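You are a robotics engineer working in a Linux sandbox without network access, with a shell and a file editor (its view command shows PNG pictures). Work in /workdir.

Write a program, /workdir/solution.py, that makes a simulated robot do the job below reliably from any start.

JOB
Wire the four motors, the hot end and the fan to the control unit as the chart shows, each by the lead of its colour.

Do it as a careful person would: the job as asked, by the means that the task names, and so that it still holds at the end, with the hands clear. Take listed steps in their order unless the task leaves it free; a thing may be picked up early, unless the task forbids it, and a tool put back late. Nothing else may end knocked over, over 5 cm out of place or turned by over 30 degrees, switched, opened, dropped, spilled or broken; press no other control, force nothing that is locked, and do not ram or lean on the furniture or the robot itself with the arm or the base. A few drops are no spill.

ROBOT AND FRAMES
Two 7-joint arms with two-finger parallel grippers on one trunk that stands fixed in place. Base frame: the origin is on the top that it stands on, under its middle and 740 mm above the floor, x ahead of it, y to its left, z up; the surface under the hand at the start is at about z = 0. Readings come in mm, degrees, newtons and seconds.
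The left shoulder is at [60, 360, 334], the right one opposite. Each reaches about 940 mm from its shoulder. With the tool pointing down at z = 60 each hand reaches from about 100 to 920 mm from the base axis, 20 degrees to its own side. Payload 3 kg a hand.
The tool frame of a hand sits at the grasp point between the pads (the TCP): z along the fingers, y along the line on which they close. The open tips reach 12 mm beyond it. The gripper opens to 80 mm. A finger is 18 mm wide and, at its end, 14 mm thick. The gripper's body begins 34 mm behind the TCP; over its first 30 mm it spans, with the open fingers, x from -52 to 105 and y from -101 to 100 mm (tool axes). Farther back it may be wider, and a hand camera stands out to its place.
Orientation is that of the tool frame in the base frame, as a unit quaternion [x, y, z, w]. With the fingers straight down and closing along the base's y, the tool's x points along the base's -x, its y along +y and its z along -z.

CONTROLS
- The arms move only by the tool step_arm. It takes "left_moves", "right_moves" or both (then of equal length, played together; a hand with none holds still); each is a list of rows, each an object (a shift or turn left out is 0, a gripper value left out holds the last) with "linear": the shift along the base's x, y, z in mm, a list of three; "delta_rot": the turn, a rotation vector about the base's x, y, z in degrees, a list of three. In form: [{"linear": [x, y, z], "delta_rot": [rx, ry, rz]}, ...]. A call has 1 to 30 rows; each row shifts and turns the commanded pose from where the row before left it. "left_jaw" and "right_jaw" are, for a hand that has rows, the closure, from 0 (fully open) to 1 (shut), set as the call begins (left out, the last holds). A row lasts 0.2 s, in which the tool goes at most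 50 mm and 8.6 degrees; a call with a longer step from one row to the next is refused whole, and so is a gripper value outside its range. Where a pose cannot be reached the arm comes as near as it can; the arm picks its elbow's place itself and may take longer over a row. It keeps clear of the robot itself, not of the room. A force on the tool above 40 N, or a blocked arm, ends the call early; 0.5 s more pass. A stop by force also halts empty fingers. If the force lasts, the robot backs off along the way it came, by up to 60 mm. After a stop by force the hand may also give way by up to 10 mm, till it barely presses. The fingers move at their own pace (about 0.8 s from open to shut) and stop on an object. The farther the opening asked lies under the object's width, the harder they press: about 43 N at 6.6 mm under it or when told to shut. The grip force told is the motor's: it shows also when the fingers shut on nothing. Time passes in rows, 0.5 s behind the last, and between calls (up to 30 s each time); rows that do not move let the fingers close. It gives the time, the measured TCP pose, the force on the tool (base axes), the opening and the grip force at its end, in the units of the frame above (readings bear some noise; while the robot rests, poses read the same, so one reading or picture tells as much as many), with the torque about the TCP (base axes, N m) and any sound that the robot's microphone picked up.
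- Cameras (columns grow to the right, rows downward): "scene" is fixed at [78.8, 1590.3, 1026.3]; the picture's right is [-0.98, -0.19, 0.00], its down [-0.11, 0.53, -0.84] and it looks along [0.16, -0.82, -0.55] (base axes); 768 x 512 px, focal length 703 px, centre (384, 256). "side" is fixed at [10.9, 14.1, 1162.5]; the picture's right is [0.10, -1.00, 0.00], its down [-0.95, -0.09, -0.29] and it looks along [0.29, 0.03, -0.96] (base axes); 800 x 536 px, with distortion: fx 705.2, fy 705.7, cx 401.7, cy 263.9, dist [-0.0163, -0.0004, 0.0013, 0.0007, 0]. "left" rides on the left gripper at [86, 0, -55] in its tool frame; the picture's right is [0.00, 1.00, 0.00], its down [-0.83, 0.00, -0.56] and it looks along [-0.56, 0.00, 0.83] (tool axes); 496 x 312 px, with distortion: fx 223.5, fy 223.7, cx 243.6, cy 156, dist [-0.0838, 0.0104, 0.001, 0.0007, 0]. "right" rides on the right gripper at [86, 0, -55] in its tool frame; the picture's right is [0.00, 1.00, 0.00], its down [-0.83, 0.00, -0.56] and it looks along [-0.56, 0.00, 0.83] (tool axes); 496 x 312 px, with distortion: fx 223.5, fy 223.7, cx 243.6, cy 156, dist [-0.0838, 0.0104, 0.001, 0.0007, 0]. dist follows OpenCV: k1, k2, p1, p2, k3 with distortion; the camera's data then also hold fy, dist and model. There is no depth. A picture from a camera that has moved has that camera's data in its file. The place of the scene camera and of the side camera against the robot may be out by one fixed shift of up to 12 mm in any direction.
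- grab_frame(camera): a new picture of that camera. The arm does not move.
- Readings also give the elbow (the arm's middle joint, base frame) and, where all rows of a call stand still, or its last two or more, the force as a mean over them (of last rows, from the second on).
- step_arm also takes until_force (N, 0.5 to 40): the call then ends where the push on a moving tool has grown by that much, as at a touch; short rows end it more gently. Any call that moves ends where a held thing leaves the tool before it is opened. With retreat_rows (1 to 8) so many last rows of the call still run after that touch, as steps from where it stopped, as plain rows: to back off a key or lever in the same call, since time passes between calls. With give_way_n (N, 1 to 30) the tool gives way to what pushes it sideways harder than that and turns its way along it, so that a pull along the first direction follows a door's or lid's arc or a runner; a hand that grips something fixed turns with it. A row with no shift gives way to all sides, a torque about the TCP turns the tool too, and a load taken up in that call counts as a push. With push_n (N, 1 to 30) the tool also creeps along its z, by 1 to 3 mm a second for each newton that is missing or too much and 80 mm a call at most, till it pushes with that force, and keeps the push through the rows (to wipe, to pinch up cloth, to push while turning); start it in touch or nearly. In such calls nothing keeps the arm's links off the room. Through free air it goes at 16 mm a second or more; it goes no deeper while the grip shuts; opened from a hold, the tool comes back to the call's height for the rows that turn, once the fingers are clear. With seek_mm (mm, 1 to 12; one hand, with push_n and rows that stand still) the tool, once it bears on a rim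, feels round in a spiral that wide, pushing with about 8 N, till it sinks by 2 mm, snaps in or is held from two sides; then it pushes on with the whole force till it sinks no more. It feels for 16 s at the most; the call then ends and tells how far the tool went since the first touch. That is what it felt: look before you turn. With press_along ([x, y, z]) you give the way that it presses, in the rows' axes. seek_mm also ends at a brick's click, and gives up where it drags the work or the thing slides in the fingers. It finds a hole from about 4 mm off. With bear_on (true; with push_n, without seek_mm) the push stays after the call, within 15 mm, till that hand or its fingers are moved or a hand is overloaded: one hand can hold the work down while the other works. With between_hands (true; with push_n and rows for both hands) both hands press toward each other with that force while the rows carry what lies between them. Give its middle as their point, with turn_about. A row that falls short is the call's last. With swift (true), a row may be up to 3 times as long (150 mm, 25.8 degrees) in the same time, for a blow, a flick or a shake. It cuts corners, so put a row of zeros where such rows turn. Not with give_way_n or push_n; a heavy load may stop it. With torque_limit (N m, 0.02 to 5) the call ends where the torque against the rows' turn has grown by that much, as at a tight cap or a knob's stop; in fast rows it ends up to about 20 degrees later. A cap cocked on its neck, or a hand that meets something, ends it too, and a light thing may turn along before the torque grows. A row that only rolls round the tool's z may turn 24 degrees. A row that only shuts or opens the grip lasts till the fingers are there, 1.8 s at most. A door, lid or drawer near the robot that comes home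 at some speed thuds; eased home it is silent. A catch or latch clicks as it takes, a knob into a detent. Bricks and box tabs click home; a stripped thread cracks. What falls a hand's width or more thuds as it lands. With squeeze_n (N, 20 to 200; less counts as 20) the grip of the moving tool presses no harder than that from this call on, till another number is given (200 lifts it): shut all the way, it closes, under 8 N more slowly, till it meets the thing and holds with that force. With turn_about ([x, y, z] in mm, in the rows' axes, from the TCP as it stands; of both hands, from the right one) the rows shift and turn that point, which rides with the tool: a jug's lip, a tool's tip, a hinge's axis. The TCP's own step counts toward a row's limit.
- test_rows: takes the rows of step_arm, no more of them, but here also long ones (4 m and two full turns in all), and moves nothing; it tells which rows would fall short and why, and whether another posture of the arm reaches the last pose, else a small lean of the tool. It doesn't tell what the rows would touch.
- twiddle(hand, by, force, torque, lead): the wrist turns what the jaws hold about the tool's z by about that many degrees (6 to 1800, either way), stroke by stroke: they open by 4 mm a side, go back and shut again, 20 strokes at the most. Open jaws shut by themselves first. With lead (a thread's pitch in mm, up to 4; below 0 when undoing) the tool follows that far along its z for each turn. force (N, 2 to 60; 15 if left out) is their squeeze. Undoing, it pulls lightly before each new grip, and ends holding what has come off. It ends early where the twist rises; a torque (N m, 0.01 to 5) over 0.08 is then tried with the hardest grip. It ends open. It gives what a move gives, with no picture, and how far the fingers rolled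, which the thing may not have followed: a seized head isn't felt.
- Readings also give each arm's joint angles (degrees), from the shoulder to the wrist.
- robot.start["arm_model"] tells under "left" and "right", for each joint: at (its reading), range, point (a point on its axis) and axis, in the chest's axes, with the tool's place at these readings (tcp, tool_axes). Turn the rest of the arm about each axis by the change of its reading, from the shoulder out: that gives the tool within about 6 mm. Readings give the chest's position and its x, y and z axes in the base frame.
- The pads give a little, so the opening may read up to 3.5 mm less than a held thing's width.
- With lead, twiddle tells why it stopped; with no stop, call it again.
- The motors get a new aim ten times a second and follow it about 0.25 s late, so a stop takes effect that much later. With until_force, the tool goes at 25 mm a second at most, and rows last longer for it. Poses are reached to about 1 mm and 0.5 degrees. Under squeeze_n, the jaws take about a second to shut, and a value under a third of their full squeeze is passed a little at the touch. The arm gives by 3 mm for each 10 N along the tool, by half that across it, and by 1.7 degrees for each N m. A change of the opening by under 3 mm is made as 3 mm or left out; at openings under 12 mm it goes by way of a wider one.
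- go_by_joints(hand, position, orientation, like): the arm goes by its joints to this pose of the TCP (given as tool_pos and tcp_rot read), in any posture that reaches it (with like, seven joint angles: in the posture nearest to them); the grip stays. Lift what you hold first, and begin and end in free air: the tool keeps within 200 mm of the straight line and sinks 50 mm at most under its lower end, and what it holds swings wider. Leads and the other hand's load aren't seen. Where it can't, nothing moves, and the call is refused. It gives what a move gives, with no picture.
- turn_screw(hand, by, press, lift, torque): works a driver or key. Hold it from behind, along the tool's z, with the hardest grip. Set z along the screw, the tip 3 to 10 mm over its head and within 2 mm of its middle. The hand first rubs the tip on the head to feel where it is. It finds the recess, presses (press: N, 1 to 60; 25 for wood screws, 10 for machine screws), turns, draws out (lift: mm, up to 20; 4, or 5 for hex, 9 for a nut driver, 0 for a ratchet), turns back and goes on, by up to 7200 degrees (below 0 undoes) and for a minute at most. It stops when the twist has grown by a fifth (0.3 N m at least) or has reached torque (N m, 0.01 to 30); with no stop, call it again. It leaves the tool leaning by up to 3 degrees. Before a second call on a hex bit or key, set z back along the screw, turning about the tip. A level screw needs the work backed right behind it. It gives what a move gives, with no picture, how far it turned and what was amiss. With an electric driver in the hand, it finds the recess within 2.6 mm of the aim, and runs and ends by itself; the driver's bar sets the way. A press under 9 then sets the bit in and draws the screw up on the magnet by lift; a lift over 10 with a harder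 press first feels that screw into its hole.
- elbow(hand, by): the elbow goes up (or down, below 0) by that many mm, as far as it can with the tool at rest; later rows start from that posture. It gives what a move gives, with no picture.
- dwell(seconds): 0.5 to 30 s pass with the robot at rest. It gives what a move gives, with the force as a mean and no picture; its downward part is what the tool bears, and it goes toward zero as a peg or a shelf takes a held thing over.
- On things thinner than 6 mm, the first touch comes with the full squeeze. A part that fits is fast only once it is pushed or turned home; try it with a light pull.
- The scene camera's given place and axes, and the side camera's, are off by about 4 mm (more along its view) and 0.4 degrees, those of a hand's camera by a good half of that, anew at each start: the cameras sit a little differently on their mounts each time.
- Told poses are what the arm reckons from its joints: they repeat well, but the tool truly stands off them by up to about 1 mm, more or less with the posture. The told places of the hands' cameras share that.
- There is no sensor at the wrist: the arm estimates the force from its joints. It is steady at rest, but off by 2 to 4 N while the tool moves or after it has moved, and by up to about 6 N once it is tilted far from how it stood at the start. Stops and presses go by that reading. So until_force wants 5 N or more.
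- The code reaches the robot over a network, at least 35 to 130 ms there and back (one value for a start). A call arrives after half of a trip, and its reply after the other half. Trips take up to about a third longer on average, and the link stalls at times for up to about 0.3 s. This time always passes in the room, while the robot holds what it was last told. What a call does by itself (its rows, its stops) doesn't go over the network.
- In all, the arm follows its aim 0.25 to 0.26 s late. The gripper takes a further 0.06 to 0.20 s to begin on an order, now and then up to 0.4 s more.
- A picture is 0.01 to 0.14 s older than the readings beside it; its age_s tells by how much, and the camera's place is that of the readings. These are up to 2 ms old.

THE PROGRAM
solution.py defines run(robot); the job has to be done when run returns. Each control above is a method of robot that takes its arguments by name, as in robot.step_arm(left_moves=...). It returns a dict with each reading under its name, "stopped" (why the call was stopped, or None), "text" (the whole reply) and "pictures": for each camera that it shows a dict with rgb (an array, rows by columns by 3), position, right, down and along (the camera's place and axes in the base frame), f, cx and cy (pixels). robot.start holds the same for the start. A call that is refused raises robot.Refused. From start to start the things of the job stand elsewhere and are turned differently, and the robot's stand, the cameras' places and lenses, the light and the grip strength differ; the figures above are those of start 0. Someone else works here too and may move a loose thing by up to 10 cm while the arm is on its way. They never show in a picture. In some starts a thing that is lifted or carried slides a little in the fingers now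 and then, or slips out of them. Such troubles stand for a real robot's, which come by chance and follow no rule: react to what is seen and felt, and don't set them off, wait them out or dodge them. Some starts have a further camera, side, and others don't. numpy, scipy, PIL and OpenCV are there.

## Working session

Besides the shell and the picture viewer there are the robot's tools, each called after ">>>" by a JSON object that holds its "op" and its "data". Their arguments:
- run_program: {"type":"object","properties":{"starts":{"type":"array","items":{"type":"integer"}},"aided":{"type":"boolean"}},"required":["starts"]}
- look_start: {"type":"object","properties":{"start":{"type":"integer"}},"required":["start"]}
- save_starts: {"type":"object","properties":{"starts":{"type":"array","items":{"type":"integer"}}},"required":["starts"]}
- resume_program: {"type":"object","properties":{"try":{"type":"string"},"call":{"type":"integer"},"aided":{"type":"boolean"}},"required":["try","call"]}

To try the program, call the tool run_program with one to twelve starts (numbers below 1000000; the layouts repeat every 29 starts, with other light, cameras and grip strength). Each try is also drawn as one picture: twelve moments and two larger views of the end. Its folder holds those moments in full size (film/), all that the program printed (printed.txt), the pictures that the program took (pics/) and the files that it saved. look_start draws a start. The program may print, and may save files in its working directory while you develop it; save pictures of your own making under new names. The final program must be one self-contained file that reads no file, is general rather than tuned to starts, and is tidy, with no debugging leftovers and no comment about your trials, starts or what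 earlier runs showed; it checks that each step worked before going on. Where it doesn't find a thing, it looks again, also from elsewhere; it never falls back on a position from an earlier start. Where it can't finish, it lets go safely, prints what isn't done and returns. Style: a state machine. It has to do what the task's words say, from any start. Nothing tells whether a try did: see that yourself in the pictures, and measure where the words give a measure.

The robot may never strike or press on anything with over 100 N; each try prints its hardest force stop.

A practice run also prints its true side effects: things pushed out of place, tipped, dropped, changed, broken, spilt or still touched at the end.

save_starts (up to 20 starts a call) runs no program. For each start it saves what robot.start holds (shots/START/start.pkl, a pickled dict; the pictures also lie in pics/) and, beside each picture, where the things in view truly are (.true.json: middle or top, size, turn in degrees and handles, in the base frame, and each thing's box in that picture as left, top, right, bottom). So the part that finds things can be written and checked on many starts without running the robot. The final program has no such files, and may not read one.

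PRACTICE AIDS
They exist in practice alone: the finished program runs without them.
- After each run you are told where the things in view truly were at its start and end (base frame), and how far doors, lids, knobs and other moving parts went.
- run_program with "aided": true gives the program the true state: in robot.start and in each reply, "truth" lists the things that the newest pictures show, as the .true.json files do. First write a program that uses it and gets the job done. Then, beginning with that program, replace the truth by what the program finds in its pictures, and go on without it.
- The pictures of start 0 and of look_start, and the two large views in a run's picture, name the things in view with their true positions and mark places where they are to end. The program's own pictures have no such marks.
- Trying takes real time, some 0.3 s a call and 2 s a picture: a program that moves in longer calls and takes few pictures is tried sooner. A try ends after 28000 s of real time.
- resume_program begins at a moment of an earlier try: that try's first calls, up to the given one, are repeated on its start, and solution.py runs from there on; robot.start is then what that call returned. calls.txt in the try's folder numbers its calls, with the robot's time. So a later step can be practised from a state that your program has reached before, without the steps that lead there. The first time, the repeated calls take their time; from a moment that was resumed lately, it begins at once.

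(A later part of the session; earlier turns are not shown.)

```bash
cd /workdir && cat dev/parts/50_job.py
```

```text
# --------------------------------------------------------------------------- the state machine

class Wiring:
    """Each state is a method that does one step, checks it and returns the next state."""

    OPEN = 26                   # the jaws' opening on the way down to a plug
    MOST_TASKS = 30
    MOST_SETBACKS = 12

    def __init__(self, robot):
        self.arms = {name: Arm(robot, name) for name in SIDES}
        self.rig = self.planner = self.task = self.held = None
        self.seated = set()     # (colour, end) of the plugs that are home
        self.pressed = set()    # those that looked doubtful and have been tried by touch
        self.tried = []         # (colour, place) of what did not get a plug home
        self.moved = []         # the colours that have been swept or shifted, once for each time
        self.tasks = self.setbacks = self.blank_looks = 0

    def run(self):
        state = self.find_rig
        while state:
            try:
                log(self, state.__name__)  #DBG
                state = state()
            except Setback as setback:
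                print(f'Setback: {setback}')
                self.setbacks += 1
                state = self.recover if state != self.recover and self.setbacks < self.MOST_SETBACKS else self.finish

    # ---- poses

    def lookout(self, arm, x=-36, y=290):
        """Where a hand sees its half of the table from straight above."""
        return Pose(self.rig.world([x, arm.side * y, 330]), self.rig.yaw, -34)

    def aside(self, arm):
        """Where a hand waits while the other one works."""
        return Pose(self.rig.world([0, arm.side * 460, 380]), self.rig.yaw, 0)

    def other(self, arm):
        return next(other for other in self.arms.values() if other is not arm)

    def innermost_first(self):
        """The arms, the one first that has to leave the middle before the other can move."""
        return sorted(self.arms.values(), key=lambda arm: arm.side * self.rig.local(arm.pose.p)[1])

    def withdraw(self, arm):
        """Lift the hand into free air: straight up or, if it is hemmed in, towards the middle."""
        pose = arm.pose
        if pose.p[2] < 140:
            try:
                arm.glide(pose.shifted(25 * UP), arm.outward(pose._replace(p=at_height(pose.p, 160))))
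            except Setback:
                arm.glide(arm.outward(arm.pose.toward(pose._replace(p=np.array([350, 0, 250])), 0.5)))

    def view_sockets(self, arm, ys):
        """Close views of the sockets from these places along the rig."""
        poses = [Pose(arm.rig.world([-20, y, 100]), arm.rig.yaw) for y in ys]
        arm.travel(poses[0].shifted(50 * UP))
        views = []
        for pose in poses:
            arm.glide(pose)
            views.append(arm.look('rig'))
        arm.glide(poses[-1].shifted(50 * UP))
        return views

    # ---- states: getting to know the place

    def find_rig(self):
        """Look for the control unit until two pictures agree on it."""
        sightings, shots = [], {name: [] for name in SIDES}
        for arm in self.arms.values():
            arm.grip(80)
            arm.glide(arm.pose._replace(p=at_height(arm.pose.p, max(arm.pose.p[2], 370))))
        for x, y in [(500, 250), (500, 140), (440, 200), (560, 200), (500, 340)]:
            for arm in self.arms.values():
                arm.travel(Pose(np.array([x, arm.side * y, 340.0]), 0, -34))
                view = arm.look('first')
                shots[arm.name].append((view, arm.pose.p, arm.axes))
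                sightings.append(spot_unit(view))
            support, rig = max(((sum(m for m, r in sightings if m > 0.6 and span(r.origin, rig.origin) < 15), rig)
                                for _, rig in sightings), key=lambda entry: entry[0])
            print('  unit', [(round(m, 2), r.origin.round()) for m, r in sightings])  #DBG
            if len(sightings) > 2 and support > 1.2:
                self.rig = rig
                for arm in self.arms.values():
                    arm.rig, arm.mount = rig, arm.mount + fit_mount(shots[arm.name])
                return self.measure_rig
        print('The control unit was not found.')
        return self.finish

    def measure_rig(self):
        """Each hand finds the sockets with its own camera, so that its small errors cancel."""
        for arm in self.arms.values():
            arm.travel(self.lookout(arm))
        for arm in self.arms.values():
            match, rig = fit_rig(self.view_sockets(arm, [arm.side * 40, arm.side * 230]), arm.rig)
            print('  rig', arm.name, round(match, 2), rig.origin.round(1), round(rig.yaw, 2), arm.mount.round(1))  #DBG
            if match < 0.3:
                self.rig = None
                raise Setback('the sockets are not where the control unit seemed to be')
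            arm.rig = self.rig = rig
            arm.travel(self.lookout(arm))
        for arm in self.arms.values():
            other = self.other(arm)
            arm.neighbour = other.balls(other.posture(self.aside(other)))
        return self.survey

    def survey(self):
        """Look at the whole table and choose what to do next; if nothing, look from elsewhere."""
        self.task = None
        x, y = [(-36, 290), (60, 380), (-36, 190), (-90, 340)][self.blank_looks]
        for arm in self.innermost_first():
            if np.linalg.norm(arm.pose.p - self.lookout(arm, x, y).p) > 5:
                arm.travel(self.lookout(arm, x, y))
        survey = Survey([arm.look('survey') for arm in self.arms.values()], self.rig, self.seated)
        for colour, end in sorted(self.seated - self.pressed):
            if survey.shows_empty(colour, end):
                return self.doubt(colour, end)
        if len(self.seated) == len(COLOURS) * len(ENDS):
            return self.inspect
        self.planner = Planner(survey, self.arms, self.seated, self.tried, self.moved)
        self.task = self.planner.next_task()
        if self.task is None:
            self.blank_looks += 1
            return self.survey if self.blank_looks < 4 else self.finish
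        self.blank_looks, self.tasks = 0, self.tasks + 1
        return self.make_room if self.tasks <= self.MOST_TASKS else self.finish

    # ---- states: handling a lead

    def make_room(self):
        other = self.other(self.task.arm)
        other.travel(self.aside(other))
        return {'sweep': self.sweep, 'press': self.press}.get(self.task.kind, self.pick)

    def sweep(self):
        """Set the shut fingers down beside the cable and draw them over the table."""
        arm, (high, above, low, stop) = self.task.arm, self.task.path
        self.tried.append((self.task.colour, low.p))
        self.moved.append(self.task.colour)
        print('  sweep', low.p, round(low.yaw), low.tilt, stop.p)  #DBG
        arm.grip(0)
        arm.travel(high, above, low)
        arm.glide(above)
        if arm.glide(low, stride=3, until_force=8):
            raise Setback('the fingers came down on something')
        caught = arm.glide(stop, stride=10, until_force=9)
        show(arm, 'swept')  #DBG
        arm.glide(arm.pose.shifted((25 if caught else 6) * ahead(bearing(low.p - stop.p))))
        self.withdraw(arm)
        return self.survey

    def pick(self):
        """Find the plug again from close by, twice on the way down, and grip it."""
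        _, arm, colour, _, _, plug, grip = self.task
        self.tried.append((colour, plug.p))
        arm.grip(self.OPEN)
        arm.travel(*approach(arm, plug, grip))
        views = [arm.look('high')]
        sightings = [seen for seen in spot_plugs(views[0], plug.p[:2], (25, 25), [colour])
                     if abs(unwrap(seen.yaw - plug.yaw)) < 40]
        if not sightings:
            raise Setback(f'the {colour} plug is no longer where it lay')
        plug = fit_plug(views, sightings[0])
        down = self.way_down(plug)
        arm.glide(*down[:2])
        views.append(arm.look('low'))
        plug = fit_plug(views, plug)
        print('  plug', plug.p.round(1), np.round([plug.yaw, plug.pitch, plug.roll]), round(plug.match, 2))  #DBG
        if plug.match < self.least_match():
            raise Setback(f'the {colour} plug does not show clearly')
        above, grasp = self.way_down(plug)[2:]
        arm.glide(above)
        if arm.glide(grasp, stride=3, until_force=9) and arm.pose.p[2] > grasp.p[2] + 2.5:
            raise Setback(f'the fingers came down on something at the {colour} plug')
        width = arm.grip(0)
        show(arm, f'grasp {arm.joints.round()} {arm.posture(grasp)}')  #DBG
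        if 9 < width < 12.5:
            return self.topple
        if not 13.5 < width < 17:
            raise Setback(f'the jaws stopped at {width} mm, not at the width of the {colour} plug')
        frame = arm.axes * [-1, 1, -1]
        self.held = Plug(colour, (plug.p - arm.pose.p) @ frame * [1, 0, 1], 0, 1, plug.pitch - arm.pose.tilt)
        retreat = grasp.shifted(2 * UP - 18 * ahead(grasp.yaw))
        if self.planner.is_pinned(plug) and arm.can_glide(arm.joints, [grasp, retreat, retreat.shifted(12 * UP)], margin=2):
            arm.glide(retreat, retreat.shifted(12 * UP), stride=8)
            above = retreat.shifted(15 * UP)
        self.lift(above, down[0])
        self.check_held()
        return self.carry

    def topple(self):
        """The plug stands on its edge: push it over with a finger, to each side in turn."""
        arm = self.task.arm
        side = (-1) ** self.attempts()
        arm.grip(46)
        start = arm.pose._replace(p=at_height(arm.pose.p, 24))
        end = start.shifted(34 * side * ahead(start.yaw + 90))
        if not arm.can_glide(arm.joints, [start, end], margin=2):
            raise Setback(f'the {self.task.colour} plug stands on its edge')
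        arm.glide(start, end, stride=6, until_force=9)
        self.withdraw(arm)
        return self.survey

    def lift(self, *poses):
        """Raise the held plug; slowly, if its lead has to be drawn from under one that is wired."""
        if self.task.arm.glide(*poses, until_force=10 if self.planner.is_trapped(self.task.colour) else None):
            raise Setback(f'the {self.task.colour} lead is caught, or has slipped')

    def attempts(self):
        return sum(colour == self.task.colour for colour, _ in self.tried)

    def least_match(self):
        """How well a plug has to show to be trusted: less well, the more often it was tried."""
        return max(0.47 - 0.06 * self.attempts(), 0.2)

    def way_down(self, plug):
        """The approach to the plug, askew if the hand only fits so: the jaws will turn the plug."""
        arm = self.task.arm
        for slant in (0, 4, -4, 8, -8, 12, -12):
            down = approach(arm, plug._replace(yaw=plug.yaw + slant), self.task.grip)
            if arm.can_glide(arm.joints, down, margin=2):
                return down
            print('   why', slant, why(arm, down, 2, arm.joints))  #DBG
        raise Setback(f'the hand does not fit at the {plug.colour} plug')

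    def check_held(self):
        """See and feel that the plug is still between the pads, and how it sits there."""
        arm = self.task.arm
        held = fit_held(arm.look('held'), self.held, arm.pose.p, arm.axes * [-1, 1, -1])
        print('  held', held.p.round(1), (held.p - self.held.p).round(1), np.round([held.yaw, held.pitch], 1), round(held.match, 2), arm.read('width'), arm.read('ft_force'))  #DBG
        if arm.read('width') < 13.5 or held.match < self.least_match():
            raise Setback(f'the {held.colour} plug has slipped in the fingers')
        self.held = held

    def carry(self):
        arm, path = self.task.arm, self.task.path
        if self.task.kind == 'shift':
            self.moved.append(self.task.colour)
            self.put_down(path)
            return self.survey
        if path[0].p[2] == HANG_Z:
            self.lift(path[0])
            arm.glide(path[1])
            arm.call('dwell', seconds=1.5)
            path = path[2:]
        arm.glide(*path, *docking(arm, self.held, self.task.end)[:2], stride=30)
        return self.plug_in

    def plug_in(self):
        """Line the plug up with its socket, feel for the hole and push until it snaps home."""
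        arm, colour, end = self.task.arm, self.task.colour, self.task.end
        way = ahead(arm.rig.yaw)
        for rise in (0, 2.5, -2.5):
            self.check_held()
            _, before, home = (pose.shifted(rise * UP) for pose in docking(arm, self.held, end))
            if abs(self.held.pitch + home.tilt) > 14 or not arm.can_glide(arm.joints, [before, home], margin=1):
                raise Setback(f'the {colour} plug sits askew in the fingers')
            arm.glide(before, home.shifted(-11 * way))
            arm.glide(home.shifted(5 * way), stride=1.0, until_force=28)
            show(arm, f'push {(arm.pose.p - home.p).round(1)}')  #DBG
            if not arm.heard('snap'):
                arm.play(arm.STILL * 3, push_n=30, seek_mm=4, press_along=way.tolist())
                show(arm, f'seek {(arm.pose.p - home.p).round(1)} ' + str(arm.reading.get(f'the {arm.name} tool went since the first touch')))  #DBG
            if arm.heard('snap'):
                return self.let_go
            arm.glide(arm.pose.shifted(-STAND_OFF * way), stride=10)
        raise Setback(f'the {colour} plug did not go into the {end}')

    def let_go(self):
        """Open the jaws no wider than the neighbouring plugs allow, and leave upwards."""
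        arm = self.task.arm
        self.seated.add((self.task.colour, self.task.end))
        self.pressed.clear()
        self.tried = [attempt for attempt in self.tried if attempt[0] != self.task.colour]
        self.moved = [colour for colour in self.moved if colour != self.task.colour]
        self.held = None
        arm.grip(20)
        show(arm, 'open')  #DBG
        self.withdraw(arm)
        return self.survey

    def put_down(self, path):
        arm = self.task.arm
        arm.glide(*path[:-1])
        arm.glide(path[-1], stride=4, until_force=7)
        self.held = None
        arm.grip(self.OPEN)
        self.withdraw(arm)

    # ---- states: the end, and setbacks

    def inspect(self):
        """Look closely at every plug in its socket."""
        for arm in self.arms.values():
            self.other(arm).travel(self.aside(self.other(arm)))
            views = self.view_sockets(arm, [arm.side * y for y in (48, 190, 290)])
            for colour, end in sorted(self.seated - self.pressed):
                if CHART[colour].hand == arm.name:
                    seat = arm.rig.seat(colour, end)
                    plug = fit_seated(min(views, key=lambda view: span(view.origin, seat)), colour, seat, arm.rig.yaw)
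                    print('  seated', colour, end, (plug.p - seat).round(1), round(plug.match, 2))  #DBG
                    if plug.match < 0.35 or span(plug.p, seat) > 3.2:
                        return self.doubt(colour, end)
            arm.travel(self.lookout(arm))
        return self.finish

    def doubt(self, colour, end):
        self.pressed.add((colour, end))
        self.task = Task('press', self.arms[CHART[colour].hand], colour, end)
        return self.make_room

    def press(self):
        """With the fingers astride the cable, push on the back of a plug that does not look home."""
        _, arm, colour, end = self.task[:4]
        way = ahead(arm.rig.yaw)
        home = Pose(arm.rig.seat(colour, end) - 22 * way + 8 * UP, arm.rig.yaw)
        behind = home.shifted(-9 * way)
        arm.grip(12)
        arm.travel(behind.shifted(110 * UP), behind)
        arm.glide(behind.shifted(18 * UP))
        if not arm.glide(behind, stride=3, until_force=9):
            felt = arm.glide(home.shifted(9 * way), stride=1.0, until_force=26)
            show(arm, f'press {colour} {end} {felt} {(arm.pose.p - home.p).round(1)}')  #DBG
            if not felt:
                print(f'The {colour} lead has come off the {end}.')
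                self.seated.remove((colour, end))
            arm.glide(arm.pose.shifted(-4 * way))
        self.withdraw(arm)
        return self.survey

    def recover(self):
        """Lay down what the hand still holds, get it into free air and start afresh."""
        if self.rig is None:
            return self.find_rig
        if self.task:
            arm, held = self.task.arm, self.held
            self.held = None
            if held and arm.read('width') > 5:
                self.withdraw(arm)
                path = self.planner.resting_path(arm, arm.joints, held, arm.pose, arm.pose.yaw)
                if path:
                    self.put_down(path)
            arm.grip(self.OPEN)
        for arm in self.arms.values():
            self.withdraw(arm)
        return self.survey

    def finish(self):
        """Leave the hands open and clear, and tell what is not done."""
        for arm in self.arms.values():
            try:
                arm.grip(self.OPEN)
                self.withdraw(arm)
                if self.rig:
                    arm.travel(self.aside(arm))
            except Setback as setback:
                print(f'Setback: {setback}')
        missing = [f'{colour} lead at the {CHART[colour].name if end == "device" else "control unit"}'
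                   for colour in COLOURS for end in ENDS if (colour, end) not in self.seated]
        print('Not done: ' + ', '.join(missing) if missing else 'All six leads are wired.')
        return None


def run(robot):
    Wiring(robot).run()
```

```bash
cd /workdir && cat dev/parts/30_view.py dev/parts/32_fit.py dev/parts/34_plugs.py dev/parts/36_survey.py dev/parts/debug.py
```

```text
# --------------------------------------------------------------------------- seeing

class View:
    """A hand camera's picture, white-balanced, and the map from the room into it."""

    def __init__(self, picture, shift=0.0):
        self.origin = np.array(picture['position']) + shift
        self.axes = np.array([picture['right'], picture['down'], picture['along']])
        self.focus = np.array([picture['f'], picture.get('fy', picture['f'])])
        self.centre = np.array([picture['cx'], picture['cy']])
        self.dist = picture.get('dist', [0] * 5)
        rgb = picture['rgb'].astype(np.float32) + 1
        pixels = rgb[::4, ::4].reshape(-1, 3)
        grey = pixels[(pixels.min(1) > 0.7 * pixels.max(1)) & (pixels.max(1) < 240)]
        cast = np.median(grey / grey.mean(1, keepdims=True), axis=0) if len(grey) else 1
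        self.rgb = (rgb / cast).astype(np.float32)
        self.white = self.rgb.min(2)
        hue = cv2.cvtColor(self.rgb / 255, cv2.COLOR_RGB2HSV)[..., 0]
        off = abs(unwrap(hue - np.array([wire.hue for wire in CHART.values()])[:, None, None]))
        strength = np.clip((self.rgb.max(2) - self.white) / (self.rgb.max(2) + 20) - 0.1, 0, 1)
        self.tints = dict(zip(COLOURS, ((off == off.min(0)) * (off < 25) * strength).astype(np.float32)))
        # Glare shifts the hue of a plug's band, so bands are matched more loosely than cables.
        self.bands = dict(zip(COLOURS, ((off < 38) * strength).astype(np.float32)))
        self.size = np.array(self.white.shape[::-1])
        self.finger_row = self.centre[1] + 0.26 * self.focus[1]

    def project(self, points):
        local = (points - self.origin) @ self.axes.T
        depth = np.maximum(local[..., 2], 1e-3)
        x, y = (np.clip(local[..., k] / depth, -1.8, 1.8) for k in (0, 1))
        k1, k2, p1, p2, k3 = self.dist
        r2 = x * x + y * y
        gain = 1 + r2 * (k1 + r2 * (k2 + r2 * k3))
        bent = np.stack([x * gain + 2 * p1 * x * y + p2 * (r2 + 2 * x * x),
                         y * gain + p1 * (r2 + 2 * y * y) + 2 * p2 * x * y], -1)
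        return bent * self.focus + self.centre

    def shows(self, points):
        """Which points lie in the picture, clear of the part that the fingers may hide?"""
        pixel = self.project(points)
        return ((pixel > 2) & (pixel < [self.size[0] - 3, self.finger_row])).all(-1)

    def sample(self, image, points):
        """The image's values at a two-dimensional array of points in the room."""
        pixel = self.project(points).astype(np.float32)
        return cv2.remap(image, pixel[..., 0], pixel[..., 1], cv2.INTER_LINEAR, borderMode=cv2.BORDER_REPLICATE)


def spot_unit(view):
    """Find the control unit by its row of white labels. Gives (match from 0 to 1, Rig)."""
    cell, top = 2.0, 59.0
    x, y = np.meshgrid(np.arange(4, 70, cell), np.arange(-104, 105, cell), indexing='ij')
    labels = (abs(x - 21.5) < 11.5) & (abs(y) < 96) & (abs((y % 32) - 16) < 15)
    template = cv2.GaussianBlur(labels.astype(np.float32), (0, 0), 0.8)
    xs, ys = np.arange(-250, 250, cell), np.arange(-450, 450, cell)
    grid = lattice(xs, ys, [top]).reshape(len(xs), len(ys), 3)
    best = (0.0, None)
    for yaw in range(-12, 13, 2):
        points = grid @ turn(yaw).T + at_height(view.origin, 0)
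        flat = np.where(view.shows(points), view.sample(view.white, points), 120).astype(np.float32)
        match = cv2.matchTemplate(flat, template, cv2.TM_CCOEFF_NORMED)
        row, column = np.unravel_index(match.argmax(), match.shape)
        if match[row, column] > best[0]:
            origin = points[row, column] - turn(yaw) @ [x[0, 0], y[0, 0], 0]
            best = (float(match[row, column]), Rig(origin[0], origin[1], yaw))
    return best


def edges(*lines):
    """Points along lines, each given as (one end, other end, the way to its bright side)."""
    points, ways = [], []
    for start, end, way in lines:
        count = max(2, int(np.linalg.norm(np.subtract(end, start)) / 1.5))
        points += list(np.linspace(start, end, count))
        ways += [way] * count
    return np.array([points, ways], float)


def mirrored(model):
    """An edge model together with its mirror image in y."""
    return np.concatenate([model, model * [1, -1, 1]], axis=1)


def edge_match(view, image, model, places, axes, blur, scale=40.0):
    """How well the model's edges show in the image, for each of many poses of the model.
    In a colour image any change counts, whichever side is the brighter."""
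    points = places[:, None] + model[0] @ axes.transpose(0, 2, 1)
    ways = model[1] @ axes.transpose(0, 2, 1)
    rays = points - view.origin
    distance = np.linalg.norm(rays, axis=2, keepdims=True)
    across = np.sqrt(np.maximum(1 - ((rays * ways).sum(2, keepdims=True) / distance) ** 2, 0.1))
    step = ways * blur * distance / view.focus[0] / across
    rise = view.sample(image, points + step) - view.sample(image, points - step)
    if rise.ndim == 3:
        rise = np.linalg.norm(rise, axis=2)
    return (rise / (abs(rise) + scale)).mean(1)


def search(score, guess, spread, rounds=12, count=300):
    """Maximise score(candidates, blur) near guess, from a coarse blur to a fine one."""
    random = np.random.default_rng(0)
    mean, scatter = np.array(guess, float), np.diag(np.square(spread))
    for blur in np.geomspace(3.0, 0.9, rounds):
        candidates = random.multivariate_normal(mean, scatter, count)
        best = candidates[np.argsort(score(candidates, blur))[-count // 8:]]
        mean, scatter = best.mean(0), 0.85 * np.cov(best.T) + 0.3 * scatter
    return mean, float(score(mean[None], 1.2)[0])


def fit_mount(shots):
    """How far a hand's camera sits off its told place, in the tool frame. It is judged by the
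    pads of the wide open jaws in shots (view, the tool's place, the tool's axes)."""
    y = 40 + 9.3
    pads = mirrored(edges(([9, y, -4], [9, y, 9], [0, 1, 0]),
                          ([8, y - 1, -5], [-8, y - 1, -5], [0, 1, 0]),
                          ([9, y - 8, 10.3], [9, y - 1, 10.3], [0, 0, 1])))

    def score(shifts, blur):
        return np.mean([edge_match(view, view.white, pads, tcp - shifts @ axes.T, axes[None], blur)
                        for view, tcp, axes in shots], axis=0)

    guesses = lattice([-3, 3], [0], [-3, 3])
    return max((search(score, guess, [2.5, 2.5, 2.5]) for guess in guesses), key=lambda found: found[1])[0]


def turns(yaws, pitches=0.0, rolls=0.0):
    """As turn, for arrays of angles."""
    angles = np.stack(np.broadcast_arrays(yaws, -pitches, rolls), -1)
    return Rotation.from_euler('ZYX', angles, degrees=True).as_matrix()


def fit_rig(views, rig):
    """Refine the rig's place on the rims of the empty sockets. Gives (match, Rig)."""
    rims = []
    for wire in CHART.values():
        y, z = wire.tongue / 2 + 0.8, 3.0
        rim = mirrored(edges(([0, y, 1 - z], [0, y, z - 1], [0, 1, 0]), ([0, 1, z], [0, y - 1, z], [0, 0, 1]),
                             ([0, 1, -z], [0, y - 1, -z], [0, 0, -1]),
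                             ([0, 11, -7], [0, 11, 7], [0, -1, 0])))
        rims += [rim + [[[0, place, SOCKET_Z]], [[0, 0, 0]]] for place in (wire.device, wire.unit)]
    rims = np.concatenate(rims, axis=1)
    seen = [rims[:, view.shows(rig.world(rims[0])) & (abs(rig.local(view.origin)[1] - rims[0, :, 1]) < 130)]
            for view in views]

    def score(poses, blur):
        return np.mean([edge_match(view, view.white, model, poses * [1, 1, 0], turns(poses[:, 2]), blur)
                        for view, model in zip(views, seen)], axis=0)

    place, match = search(score, [*rig.origin[:2], rig.yaw], [3, 4, 1])
    return match, Rig(*place)


Plug = namedtuple('Plug', 'colour p yaw match pitch roll', defaults=(0.0, 0.0))
PLUG_OUTLINE = lattice(np.arange(-12, 21, 4), [-8, 0, 8], [0])


def evenly(signs):
    """A mean over the last axis that is low where any one of the signs is missing."""
    return np.exp(np.log(np.clip(signs, 0.01, 1)).mean(-1))


def distinct(plugs):
    """The best of these sightings first, without repeats of the same plug."""
    kept = []
    for plug in sorted(plugs, key=lambda plug: -plug.match):
        if all(span(plug.p, other.p) > (28 if plug.colour == other.colour else 12) for other in kept):
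            kept.append(plug)
    return kept


def spot_plugs(view, middle, reach, colours=COLOURS):
    """Plugs on the table within reach (x, y) of middle: a pale body, a band, a cable behind."""
    xs, ys = (np.arange(m - r - 30, m + r + 30) for m, r in zip(middle, reach))
    tops = lattice(xs, ys, [2 * PLUG_Z]).reshape(len(xs), len(ys), 3)
    white = view.sample(view.white, tops)
    shown = view.shows(tops)
    pale = cv2.dilate(cv2.blur(white, (7, 7)), np.ones((15, 15))) > 1.12 * cv2.blur(white, (61, 61))
    usable = np.zeros_like(pale)
    usable[30:-30:2, 30:-30:2] = (pale & ndimage.minimum_filter(shown, 21))[30:-30:2, 30:-30:2]
    yaws = np.arange(-180, 180, 10.0)
    spin = turns(yaws)[:, :2, :2]

    def probe(image, cells, points):
        """The image at points given from the band's middle, for every cell and yaw."""
        offsets = np.rint(np.einsum('aij,pj->api', spin, points)).astype(int)
        return image[cells[:, 0, None, None] + offsets[..., 0], cells[:, 1, None, None] + offsets[..., 1]]

    plugs = []
    for colour in colours:
        stripe = view.sample(view.bands[colour], tops)
        tint = cv2.dilate(view.sample(view.tints[colour], tops), np.ones((5, 5)))
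        cells = np.argwhere(usable & (stripe > 0.06))
        if not len(cells):
            continue
        table = np.median(probe(white, cells, lattice([0, 8, 16, 24], [-15, 15])), axis=2, keepdims=True)
        body = evenly(probe(white, cells, np.vstack([lattice([8, 13], [-5, 0, 5]), [[18, 0], [23, 0]]])) / table - 1)
        band = evenly(probe(stripe, cells, lattice([0], [-6, -2, 2, 6]))
                      - probe(stripe, cells, lattice([8], [-6, -2, 2, 6])).mean(2, keepdims=True))
        cable = evenly(probe(tint, cells, lattice([-12, -17, -22], [0])))
        runs_on = probe(tint, cells, np.array([22 * ahead(a)[:2] for a in range(-110, 111, 20)])).max(2)
        match = np.cbrt(body * band * cable) * (cable > 0.04) * (1 - 0.5 * np.minimum(runs_on / cable, 1))
        while match.max() > 0.1:
            cell, way = np.unravel_index(match.argmax(), match.shape)
            p = at_height(tops[tuple(cells[cell])], PLUG_Z) + 6.5 * ahead(yaws[way])
            plugs.append(Plug(colour, p, yaws[way], float(match.max())))
            match[np.hypot(*(cells - cells[cell]).T) < 26] = 0
    return distinct(plugs)


# A plug's edges in its own frame, as seen from behind and above: the pale body's and the band's.
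BODY_EDGES = mirrored(edges(
    ([-9.7, 0.8, 5.5], [-9.7, 7, 5.5], [-1, 0, 0]), ([-3.1, 0.8, 5.5], [-3.1, 7, 5.5], [1, 0, 0]),
    ([-1, 8, 5.5], [11, 8, 5.5], [0, -1, 0]), ([-12, 8, -4.5], [-12, 8, 4.5], [0, -1, 0]),
    ([-12, 4, -5.3], [-12, 7.1, -5.3], [0, 0, 1]), ([-12, 4.5, -5.3], [-12, 6.5, -5.3], [0, 0, 1]),
    ([19.1, 0.4, 1.8], [19.1, 3.5, 1.8], [-1, 0, 0]), ([19.1, 1, 1.8], [19.1, 3, 1.8], [-1, 0, 0])))
BAND_EDGES = mirrored(edges(
    ([-9.5, 0.8, 5.5], [-9.5, 7, 5.5], [1, 0, 0]), ([-3.2, 0.8, 5.5], [-3.2, 7, 5.5], [-1, 0, 0]),
    ([-9, 8.1, 5.5], [-4, 8.1, 5.5], [0, -1, 0]), ([-19, 3.1, 0], [-13, 3.1, 0], [0, -1, 0])))


def plug_match(view, colour, places, axes, blur):
    return (0.6 * edge_match(view, view.white, BODY_EDGES, places, axes, blur)
            + 0.4 * edge_match(view, view.bands[colour], BAND_EDGES, places, axes, blur, scale=0.15))


def fit_plug(views, plug, shape=(1, 1, 1)):
    """Refine a plug's pose from views taken behind and above it. If it does not seem to lie
    flat, try the shape that it has when it stands on its edge."""
    def score(poses, blur):
        axes, rise = turns(*poses[:, 3:].T) * shape, poses[:, 2] - PLUG_Z * shape[2]
        lean = np.square(poses[:, 4:] / 75).sum(1) + np.square(rise / np.where(rise < 0, 15, 50))
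        return np.mean([plug_match(view, plug.colour, poses[:, :3], axes, blur) for view in views], 0) - lean

    found, match = search(score, [*plug.p, plug.yaw, 0, 0], [2.5, 2.5, 1.5, 6, 6, 6], rounds=16)
    fits = [Plug(plug.colour, found[:3], found[3], match, *found[4:])]
    if match < 0.45 and shape[1] == 1:
        fits.append(fit_plug(views, plug, shape=(1, 11 / 16, 16 / 11)))
    return max(fits, key=lambda fit: fit.match)


def fit_seated(view, colour, seat, yaw):
    """A plug at its socket, found by how far it stands out and how it is cocked."""
    poses = lattice(np.arange(-12, 2, 0.5), np.arange(-2, 2.1, 0.5), [-1.5, -0.5], [-4, -2, 0, 2, 4])
    places = seat + poses[:, :3] @ turn(yaw).T
    matches = plug_match(view, colour, places, turns(yaw + poses[:, 3]), 1.2)
    return Plug(colour, places[matches.argmax()], yaw, matches.max())


# What shows of a plug between the pads: the band's edges, and the two ends against the room.
HELD_BAND = mirrored(edges(([-9.6, 0.7, 5.5], [-9.6, 6.5, 5.5], [1, 0, 0]), ([-3.2, 0.7, 5.5], [-3.2, 6.5, 5.5], [-1, 0, 0]),
                           ([-17, 3.1, 0], [-13, 3.4, 0], [0, -1, 0])))
HELD_ENDS = mirrored(edges(([-12, 4, -5.3], [-12, 7, -5.3], [0, 0, 1]), ([-12, 4.7, -5.3], [-12, 6.3, -5.3], [0, 0, 1]),
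                           ([11.8, 4.6, 5.5], [11.8, 6.8, 5.5], [1, 0, 0]), ([19.1, 0.5, 1.8], [19.1, 3, 1.8], [1, 0, 0])))


def fit_held(view, held, tcp, frame):
    """A held plug's pose in the hand's upright frame (x ahead, z up), from the last one known.
    One picture tells little about the depth, so the plug is taken to have kept that."""
    ray = (tcp + frame @ held.p - view.origin) @ frame
    ray /= np.linalg.norm(ray)

    def score(poses, blur):
        places, axes = tcp + poses[:, :3] @ frame.T, frame @ turns(poses[:, 3], poses[:, 4])
        doubt = (np.square([(poses[:, :3] - held.p) @ ray / 8, poses[:, 1] / 12, poses[:, 3] / 40]).sum(0)
                 + 0.06 * np.tanh(abs(poses[:, 4] - held.pitch) / 8))
        return (0.6 * edge_match(view, view.bands[held.colour], HELD_BAND, places, axes, blur, scale=0.15)
                + 0.4 * edge_match(view, view.rgb, HELD_ENDS, places, axes, blur) - doubt)

    found, match = search(score, [*held.p, 0, held.pitch], [2.5, 0.7, 2.5, 1.5, 7], rounds=18, count=400)
    return Plug(held.colour, found[:3], found[3], match, found[4])


class Survey:
    """The leads as overview pictures show them: cables as points, loose plugs, seated plugs."""

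    def __init__(self, views, rig, seated):
        self.views, self.rig = views, rig
        xs, ys = np.arange(-390, 160, 2.0), np.arange(-610, 611, 2.0)
        local = lattice(xs, ys, [3]).reshape(len(xs), len(ys), 3)
        grid = rig.world(local)
        ranges = np.array([np.where(view.shows(grid), np.linalg.norm(grid - view.origin, axis=2), np.inf)
                           for view in views])
        table = np.isfinite(ranges.min(0)) & ((local[..., 0] < -4) | (abs(local[..., 1]) > rig.HALF_LENGTH + 10))
        tints = np.array([np.choose(ranges.argmin(0), [view.sample(view.tints[colour], grid) for view in views])
                          for colour in COLOURS])
        self.cables, self.breaks = {}, {}
        for colour, tint in zip(COLOURS, tints):
            pieces, _ = ndimage.label(table & (tint > 0.1) & (tint == tints.max(0)), np.ones((3, 3)))
            lengths = np.array([0] + [2 * np.hypot(*pieces[box].shape) for box in ndimage.find_objects(pieces)])
            cable = lengths[pieces] > 14
            eyes = np.array([view.origin for view in views])[ranges.argmin(0)[cable]]
            self.cables[colour] = self.raised(grid[cable], eyes, [end for end in ENDS if (colour, end) in seated], colour)
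            self.breaks[colour] = max((lengths > 32).sum() - 1, 0)      # where other leads lie over it
        sightings = distinct([plug for view in views
                              for plug in spot_plugs(view, (rig.origin[0] - 130, view.origin[1]), (250, 400))
                              if plug.match > 0.17 and not self.is_at_socket(view, plug)])
        self.plugs = {colour: [plug for plug in sightings if plug.colour == colour][:3] for colour in COLOURS}

    def raised(self, points, eyes, ends, colour):
        """A cable's points, slid up along their lines of sight where it rises to a socket."""
        for end in ends:
            distance = np.linalg.norm((points - self.rig.seat(colour, end))[:, :2], axis=1)
            z = np.maximum(np.interp(distance, [45, 130], [SOCKET_Z, 0]), points[:, 2])
            points = eyes + (points - eyes) * ((eyes[:, 2] - z) / (eyes[:, 2] - points[:, 2]))[:, None]
        return points

    def is_at_socket(self, view, plug):
        """Is this sighting a plug in one of its sockets, mistaken for one on the table?"""
        raised = view.origin + (plug.p - view.origin) * (view.origin[2] - SOCKET_Z) / (view.origin[2] - PLUG_Z)
        return abs(unwrap(plug.yaw - self.rig.yaw)) < 40 and any(
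            span(raised, self.rig.seat(plug.colour, end)) < 14 for end in ENDS)

    def shows_empty(self, colour, end):
        """Is the place in front of this socket in view, without the band of its plug?"""
        shifts = lattice(np.arange(-4, 5), np.arange(-4, 5), [0])[:, None]
        band = self.rig.seat(colour, end) + (shifts + lattice([-6.4], [-5, 0, 5], [PLUG_Z])) @ self.rig.axes.T
        return max((view.sample(view.bands[colour], band).min(1).max()
                    for view in self.views if view.shows(band).all()), default=1) < 0.16

    def room(self, points, colour, cables=COLOURS):
        """The distance, up to 60, from the points to the other leads' plugs and to these of their cables."""
        things = [np.full((1, 3), 1e4)]
        for other in COLOURS:
            if other != colour:
                things += [plug.p + PLUG_OUTLINE @ turn(plug.yaw).T for plug in self.plugs[other]]
                things += [self.cables[other]] * (other in cables)
        return min(60.0, cKDTree(np.vstack(things)[:, :2]).query(np.reshape(points, (-1, 3))[:, :2])[0].min())


import pickle, time
_n=[0]; _t0=time.time()
np.set_printoptions(precision=1,suppress=True,linewidth=220,legacy='1.25')
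def dump(arm, r, tag):
    d={'pic':r['pictures'][arm.name],'truth':r.get('truth'),'hand':arm.name,'tag':tag,'mount':arm.mount,'rig':arm.rig and (*arm.rig.origin[:2],arm.rig.yaw),
       'state':{k:v for k,v in arm.reading.items() if k not in('pictures','truth','arm_model')}}
    pickle.dump(d,open(f'd{_n[0]:03d}_{tag}.pkl','wb')); _n[0]+=1
def show(arm,tag):
    l=arm.reading; p=arm.pose
    print('   ',tag,p.p,round(p.yaw,1),round(p.tilt,1),'F',arm.read('ft_force'),'w',arm.read('width'),(l['stopped'] or '')[:50],l.get('heard',''))
def log(job,name):
    if name in('survey','recover','finish','inspect'): print(name,'t',max(a.reading['time_s'] for a in job.arms.values()),'real',round(time.time()-_t0),'d',_n[0],'seated',len(job.seated))
import builtins
_log=open('log.txt','w')
def print(*a):
    builtins.print(*a,file=_log,flush=True)
    if a and isinstance(a[0],str) and not a[0].startswith((' ','survey','recover','inspect')): builtins.print(*a)
def why(self,poses,margin=4.0,j=None):
    j=self.posture(poses[0]) if j is None else j; last=j
    if j is None: return ('start',poses[0])
    for pose in [poses[0]]+self.steps(poses[0],poses[1:],45):
        j=self.follow(j,pose)
        if j is None: return ('ik',pose.p.round(),round(pose.yaw),round(pose.tilt),round(span(pose.p,self.shoulder)),last.round())
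        if not self.is_free(j,margin):
            nb=self.neighbour; self.neighbour=np.zeros((0,4)); k=self.is_free(j,margin); self.neighbour=nb
            return ('other arm' if k else 'hit',self.rig.local(pose.p).round(),round(pose.yaw),round(pose.tilt),self.rig.local(self.chain(j)[2][3]).round(),j.round())
        last=j
```

```bash
cd /workdir && cat dev/lg.sh dev/svs.py dev/pv.py dev/t_plan.py dev/t_plan2.py dev/mkresume.py dev/ed.py; ls runs; nproc; free -g
```

```text
#!/bin/bash
# compact log: lg.sh RUN_startS [grep pattern]
sed 's/Pose(p=array//g; s/array//g; s/stopped in row [0-9]* ([a-z]* hand): //; s/Grip(back=//; s/above=//; s/tilt=//g' /workdir/runs/$1/log.txt | grep -v '^    open\|grasp \[' | grep "${2:-.}" | cut -c1-${3:-150}
# survey pictures of runs as top views:  svs.py "run:start:idx,idx ..." [res]
import sys,time; sys.path.insert(0,'dev')
from t_survey import *
def surveys(run,start):
    D=list(data(run,'survey',start)); out=[]
    for a,b in zip(D[::2],D[1::2]): out.append(([view(S,a),view(S,b)],S.Rig(*b['rig']),a['file'][-15:-11]))
    return out
if __name__=='__main__':
    res=float(sys.argv[2]) if len(sys.argv)>2 else 2.0
    ims=[];lab=[]
    for spec in sys.argv[1].split():
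      run,start,idx=spec.split(':'); L=surveys(run,start)
      for i in eval(f'[{idx}]'):
        vs,rig,n=L[i]; sv=S.Survey(vs,rig,set()); im,px=picture(sv,res)
        for c in S.COLOURS:
            for p in sv.plugs[c]: cv2.line(im,px(p.p),px(p.p+40*S.ahead(p.yaw)),RGB[c],1)
        ims.append(Image.fromarray(im).crop((int(100/res),int(50/res),int(1140/res),int(490/res)))); lab.append(f'{start}: {i} {n}')
    sheet(ims,'view/a.png',cols=2 if res<2 else 3,labels=lab)
# raw pictures of a run: pv.py RUN_startS "i,j,k" [scale] [crop]
import sys,glob,pickle; sys.path.insert(0,'dev')
from sheet import *
fs=[glob.glob(f'runs/{sys.argv[1]}/d{i:03d}_*.pkl')[0] for i in eval(sys.argv[2])]
sc=float(sys.argv[3]) if len(sys.argv)>3 else 1; crop=eval(sys.argv[4]) if len(sys.argv)>4 else None
ims=[Image.fromarray(pickle.load(open(f,'rb'))['pic']['rgb']) for f in fs]
w=(crop[2]-crop[0] if crop else 496)*sc
sheet(ims,'view/a.png',cols=max(1,min(len(ims),int(1560//w))),scale=sc,crop=crop,labels=[f.split('/')[-1][:-4] for f in fs])
import sys,time; sys.path.insert(0,'dev')
from t_survey import *
class R:
    class Refused(Exception): pass
def setup(s,rig):
    r=R(); r.start=pickle.load(open(f'shots/{s%29}/start.pkl','rb')); job=S.Wiring(r); job.rig=rig
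    for a in job.arms.values():
        a.rig=rig; P=job.lookout(a); a.reading=dict(a.reading); a.reading[a.name+'_joint angles']=a.posture(P); a.reading[a.name+'_tool_pos']=P.p; a.reading[a.name+'_tcp_rot']=Rotation.from_matrix(P.axes).as_quat()
    for a in job.arms.values(): o=job.other(a); a.neighbour=o.balls(o.posture(job.aside(o)))
    return job
if __name__=='__main__':
  for s,(vs,rig) in load().items():
    job=setup(s,rig); sv=S.Survey(vs,rig,set()); pl=S.Planner(sv,job.arms,set(),[],[]); print('==',s,round(rig.origin[1]))
    for c in S.COLOURS:
        t=time.time(); res=None
        for cost,plan,*a in sorted(pl.options(c),key=lambda o:o[0]):
            k=plan(*a)
            if k: res=(plan.__name__,k.arm.name==S.CHART[c].hand,round(cost)); break
        if not res or res[0]!='wire_first' or not res[1]: print('  ',c,res,round(time.time()-t,1),k and k.plug is None and (rig.local(k.path[2].p),rig.local(k.path[3].p)[0].round(),k.path[2].tilt,round(k.path[2].yaw)))
import sys,time; sys.path.insert(0,'dev')
from t_plan import *
for s,(vs,rig) in load().items():
    job=setup(s,rig); sv=S.Survey(vs,rig,set()); pl=S.Planner(sv,job.arms,set(),[],[]); t=time.time(); print('==',s,round(rig.origin[1]),end=''); pl.next_task(); print('     ',round(time.time()-t,1))
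# mkresume.py RUN START "seated expr" [extra code] -> dev/exp_resume.py
import sys; sys.path.insert(0,'dev')
from data import *
run,s=sys.argv[1],int(sys.argv[2]); D=list(data(run,'survey',s))[:2]
st=pickle.load(open(f'shots/{s%29}/start.pkl','rb'))
cal={d['hand']:([float(x) for x in d['rig']],d['mount'].tolist()) for d in D}
open('dev/exp_resume.py','w').write(f'''
def run(robot):
    print('has model','arm_model' in robot.start)
    robot.start.setdefault('arm_model',{st['arm_model']!r})
    job=Wiring(robot); ALL={{(c,e) for c in COLOURS for e in ENDS}}
    for n,(r,m) in {cal!r}.items(): job.arms[n].rig=job.rig=Rig(*r); job.arms[n].mount=np.array(m)
    for a in job.arms.values(): o=job.other(a); a.neighbour=o.balls(o.posture(job.aside(o)))
    job.seated={sys.argv[3]}
    {sys.argv[4] if len(sys.argv)>4 else ''}
    job.find_rig=job.survey; job.run()
''')
import glob
def sub(a,b):
    hits=[f for f in glob.glob('/workdir/dev/parts/*.py') if a in open(f).read()]
    assert len(hits)==1,(hits,a)
    s=open(hits[0]).read(); assert s.count(a)==1,(s.count(a),a); open(hits[0],'w').write(s.replace(a,b))
002_start1
004_start0
005_start0
006_start0
007_start0
008_start0
009_start0
010_start0
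011_start1
011_start10
011_start17
011_start20
011_start22
011_start23
011_start27
011_start28
011_start3
011_start4
011_start6
011_start9
012_start4
013_start4
014_start1
015_start1
016_start1
017_start1
018_start1
019_start0
019_start1
020_start0
020_start27
020_start9
021_start0
022_start0
023_start121
023_start31
023_start61
023_start91
2
               total        used        free      shared  buff/cache   available
Mem:               3           0           3           0           0           3
Swap:              0           0           0
```

View /workdir/start0/pics/000_side.png

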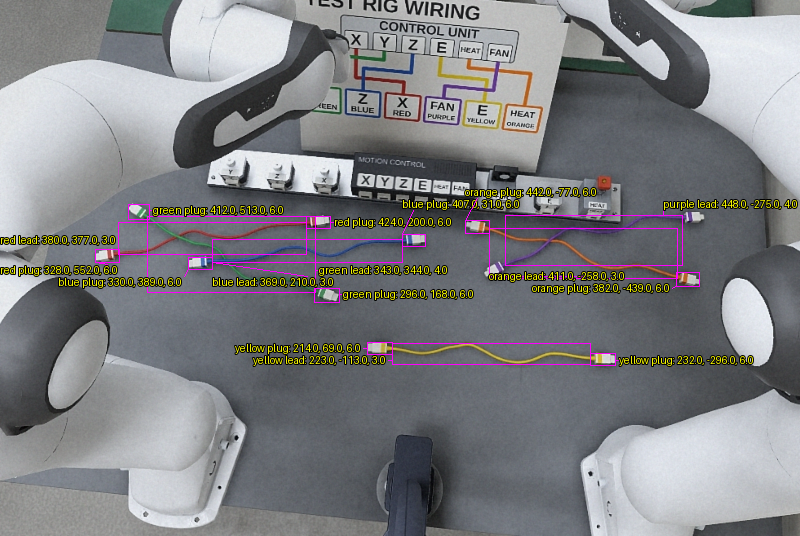

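```bash
cd /workdir && dev/lg.sh 023_start31 'options\|plan\|Setback\|sweep\|survey\|Not done' 200 | head -80; python dev/svs.py "023:31:0,-1 023:121:0,-1" 1.4
```

```text
survey t 34.3 real 20 d 8 seated 0
  options [(-323, 'green', 'l', 'sweep'), (8, 'blue', 'l', 'device'), (53, 'yellow', 'r', 'device'), (85, 'orange', 'r', 'device'), (86, 'purple', 'r', 'device'), (421, 'red', 'l', 'sweep')]
  plan left green sweep -323 None None
  sweep [447.  -28.7  15.8] 0 13 [303.  -28.6  14. ]
survey t 54.7 real 42 d 10 seated 0
  options [(88, 'purple', 'r', 'device'), (106, 'green', 'l', 'device'), (316, 'blue', 'l', 'device'), (418, 'orange', 'r', 'device'), (421, 'red', 'l', 'sweep'), (557, 'yellow', 'r', 'device')]
  plan right purple device 88 (([220.,  16.]), 100.0) 9, 10.3, 9)
Setback: the purple plug sits askew in the fingers
survey t 96.6 real 95 d 16 seated 0
  options [(79, 'purple', 'r', 'device'), (104, 'green', 'l', 'device'), (309, 'blue', 'l', 'device'), (432, 'orange', 'r', 'device'), (558, 'yellow', 'r', 'device')]
  plan right purple device 79 (([206.,  39.]), 60.0) 9, 10.3, 9)
survey t 153.1 real 165 d 22 seated 1
  options [(-1000, 'purple', 'r', 'unit'), (330, 'blue', 'l', 'device'), (433, 'orange', 'r', 'device'), (557, 'yellow', 'r', 'device'), (598, 'green', 'l', 'sweep'), (613, 'green', 'l', 'device'), (9
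  plan right purple unit -1000 (([223.,  -9.]), 90.0) 2, 10.3, 0)
survey t 193.0 real 212 d 28 seated 2
  options [(309, 'blue', 'l', 'device'), (412, 'orange', 'r', 'device'), (557, 'yellow', 'r', 'device'), (571, 'green', 'l', 'sweep'), (586, 'green', 'l', 'device'), (936, 'green', 'l', 'shift')]
  plan left blue device 309 (([433., 401.]), 90.0) 2, 10.3, 0)
survey t 230.9 real 254 d 34 seated 3
  options [(134, 'green', 'l', 'device'), (330, 'blue', 'l', 'sweep'), (412, 'orange', 'r', 'device'), (445, 'red', 'r', 'sweep'), (545, 'blue', 'l', 'unit'), (558, 'yellow', 'r', 'device'), (695, 'bl
  plan left green device 134 (([ 290., -106.]), -80.0) 2, 11.5, 0)
Setback: the jaws stopped at 17.3 mm, not at the width of the green plug
survey t 254.4 real 278 d 38 seated 3
  options [(224, 'green', 'l', 'device'), (295, 'orange', 'r', 'shift'), (330, 'blue', 'l', 'sweep'), (449, 'red', 'r', 'sweep'), (450, 'orange', 'r', 'sweep'), (545, 'blue', 'l', 'unit'), (561, 'yell
  plan left green device 224 (([ 291., -106.]), -90.0) 2, 11.5, 0)
survey t 318.4 real 368 d 44 seated 4
  options [(-1000, 'green', 'l', 'unit'), (60, 'orange', 'r', 'device'), (304, 'yellow', 'r', 'device'), (330, 'blue', 'l', 'sweep'), (444, 'red', 'r', 'sweep'), (545, 'blue', 'l', 'unit'), (695, 'blu
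  plan left green unit -1000 (([216.,  34.]), -100.0) 2, 10.3, 0)
survey t 347.6 real 401 d 50 seated 5
  options [(60, 'orange', 'r', 'device'), (304, 'yellow', 'r', 'device'), (330, 'blue', 'l', 'sweep'), (444, 'red', 'r', 'sweep'), (545, 'blue', 'l', 'unit'), (695, 'blue', 'l', 'shift')]
  plan right orange device 60 (([281., -53.]), 90.0) 9, 10.3, 9)
survey t 404.5 real 473 d 56 seated 6
  options [(-1000, 'orange', 'r', 'unit'), (296, 'yellow', 'r', 'device'), (330, 'blue', 'l', 'sweep'), (443, 'red', 'r', 'sweep'), (545, 'blue', 'l', 'unit'), (695, 'blue', 'l', 'shift')]
  plan right orange unit -1000 (([ 321., -104.]), 70.0) 2, 10.3, 0)
survey t 438.6 real 513 d 62 seated 7
  options [(46, 'yellow', 'r', 'device'), (330, 'blue', 'l', 'sweep'), (443, 'red', 'r', 'sweep'), (545, 'blue', 'l', 'unit'), (695, 'blue', 'l', 'shift')]
  plan right yellow device 46 (([ 350., -572.]), -100.0) 2, 10.3, 0)
survey t 497.1 real 589 d 68 seated 8
  options [(-1000, 'yellow', 'r', 'unit'), (330, 'blue', 'l', 'sweep'), (444, 'red', 'r', 'sweep'), (545, 'blue', 'l', 'unit'), (695, 'blue', 'l', 'shift')]
  plan right yellow unit -1000 (([309., -42.]), 70.0) 2, 10.3, 0)
survey t 529.9 real 631 d 74 seated 9
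  options [(-855, 'blue', 'l', 'unit'), (443, 'red', 'r', 'sweep')]
  plan left blue unit -855 (([174.,  -9.]), -180.0) 2, 11.5, 0)
survey t 567.5 real 684 d 80 seated 10
  options []
survey t 571.1 real 690 d 82 seated 10
Setback: the right arm did not arrive: out of reach
survey t 594.9 real 709 d 84 seated 10
Setback: the right arm did not arrive: out of reach
survey t 615.9 real 726 d 86 seated 10
  options []
survey t 620.1 real 731 d 88 seated 10
  options []
survey t 625.4 real 737 d 90 seated 10
  options []
Not done: red lead at the motor X, red lead at the control unit
```

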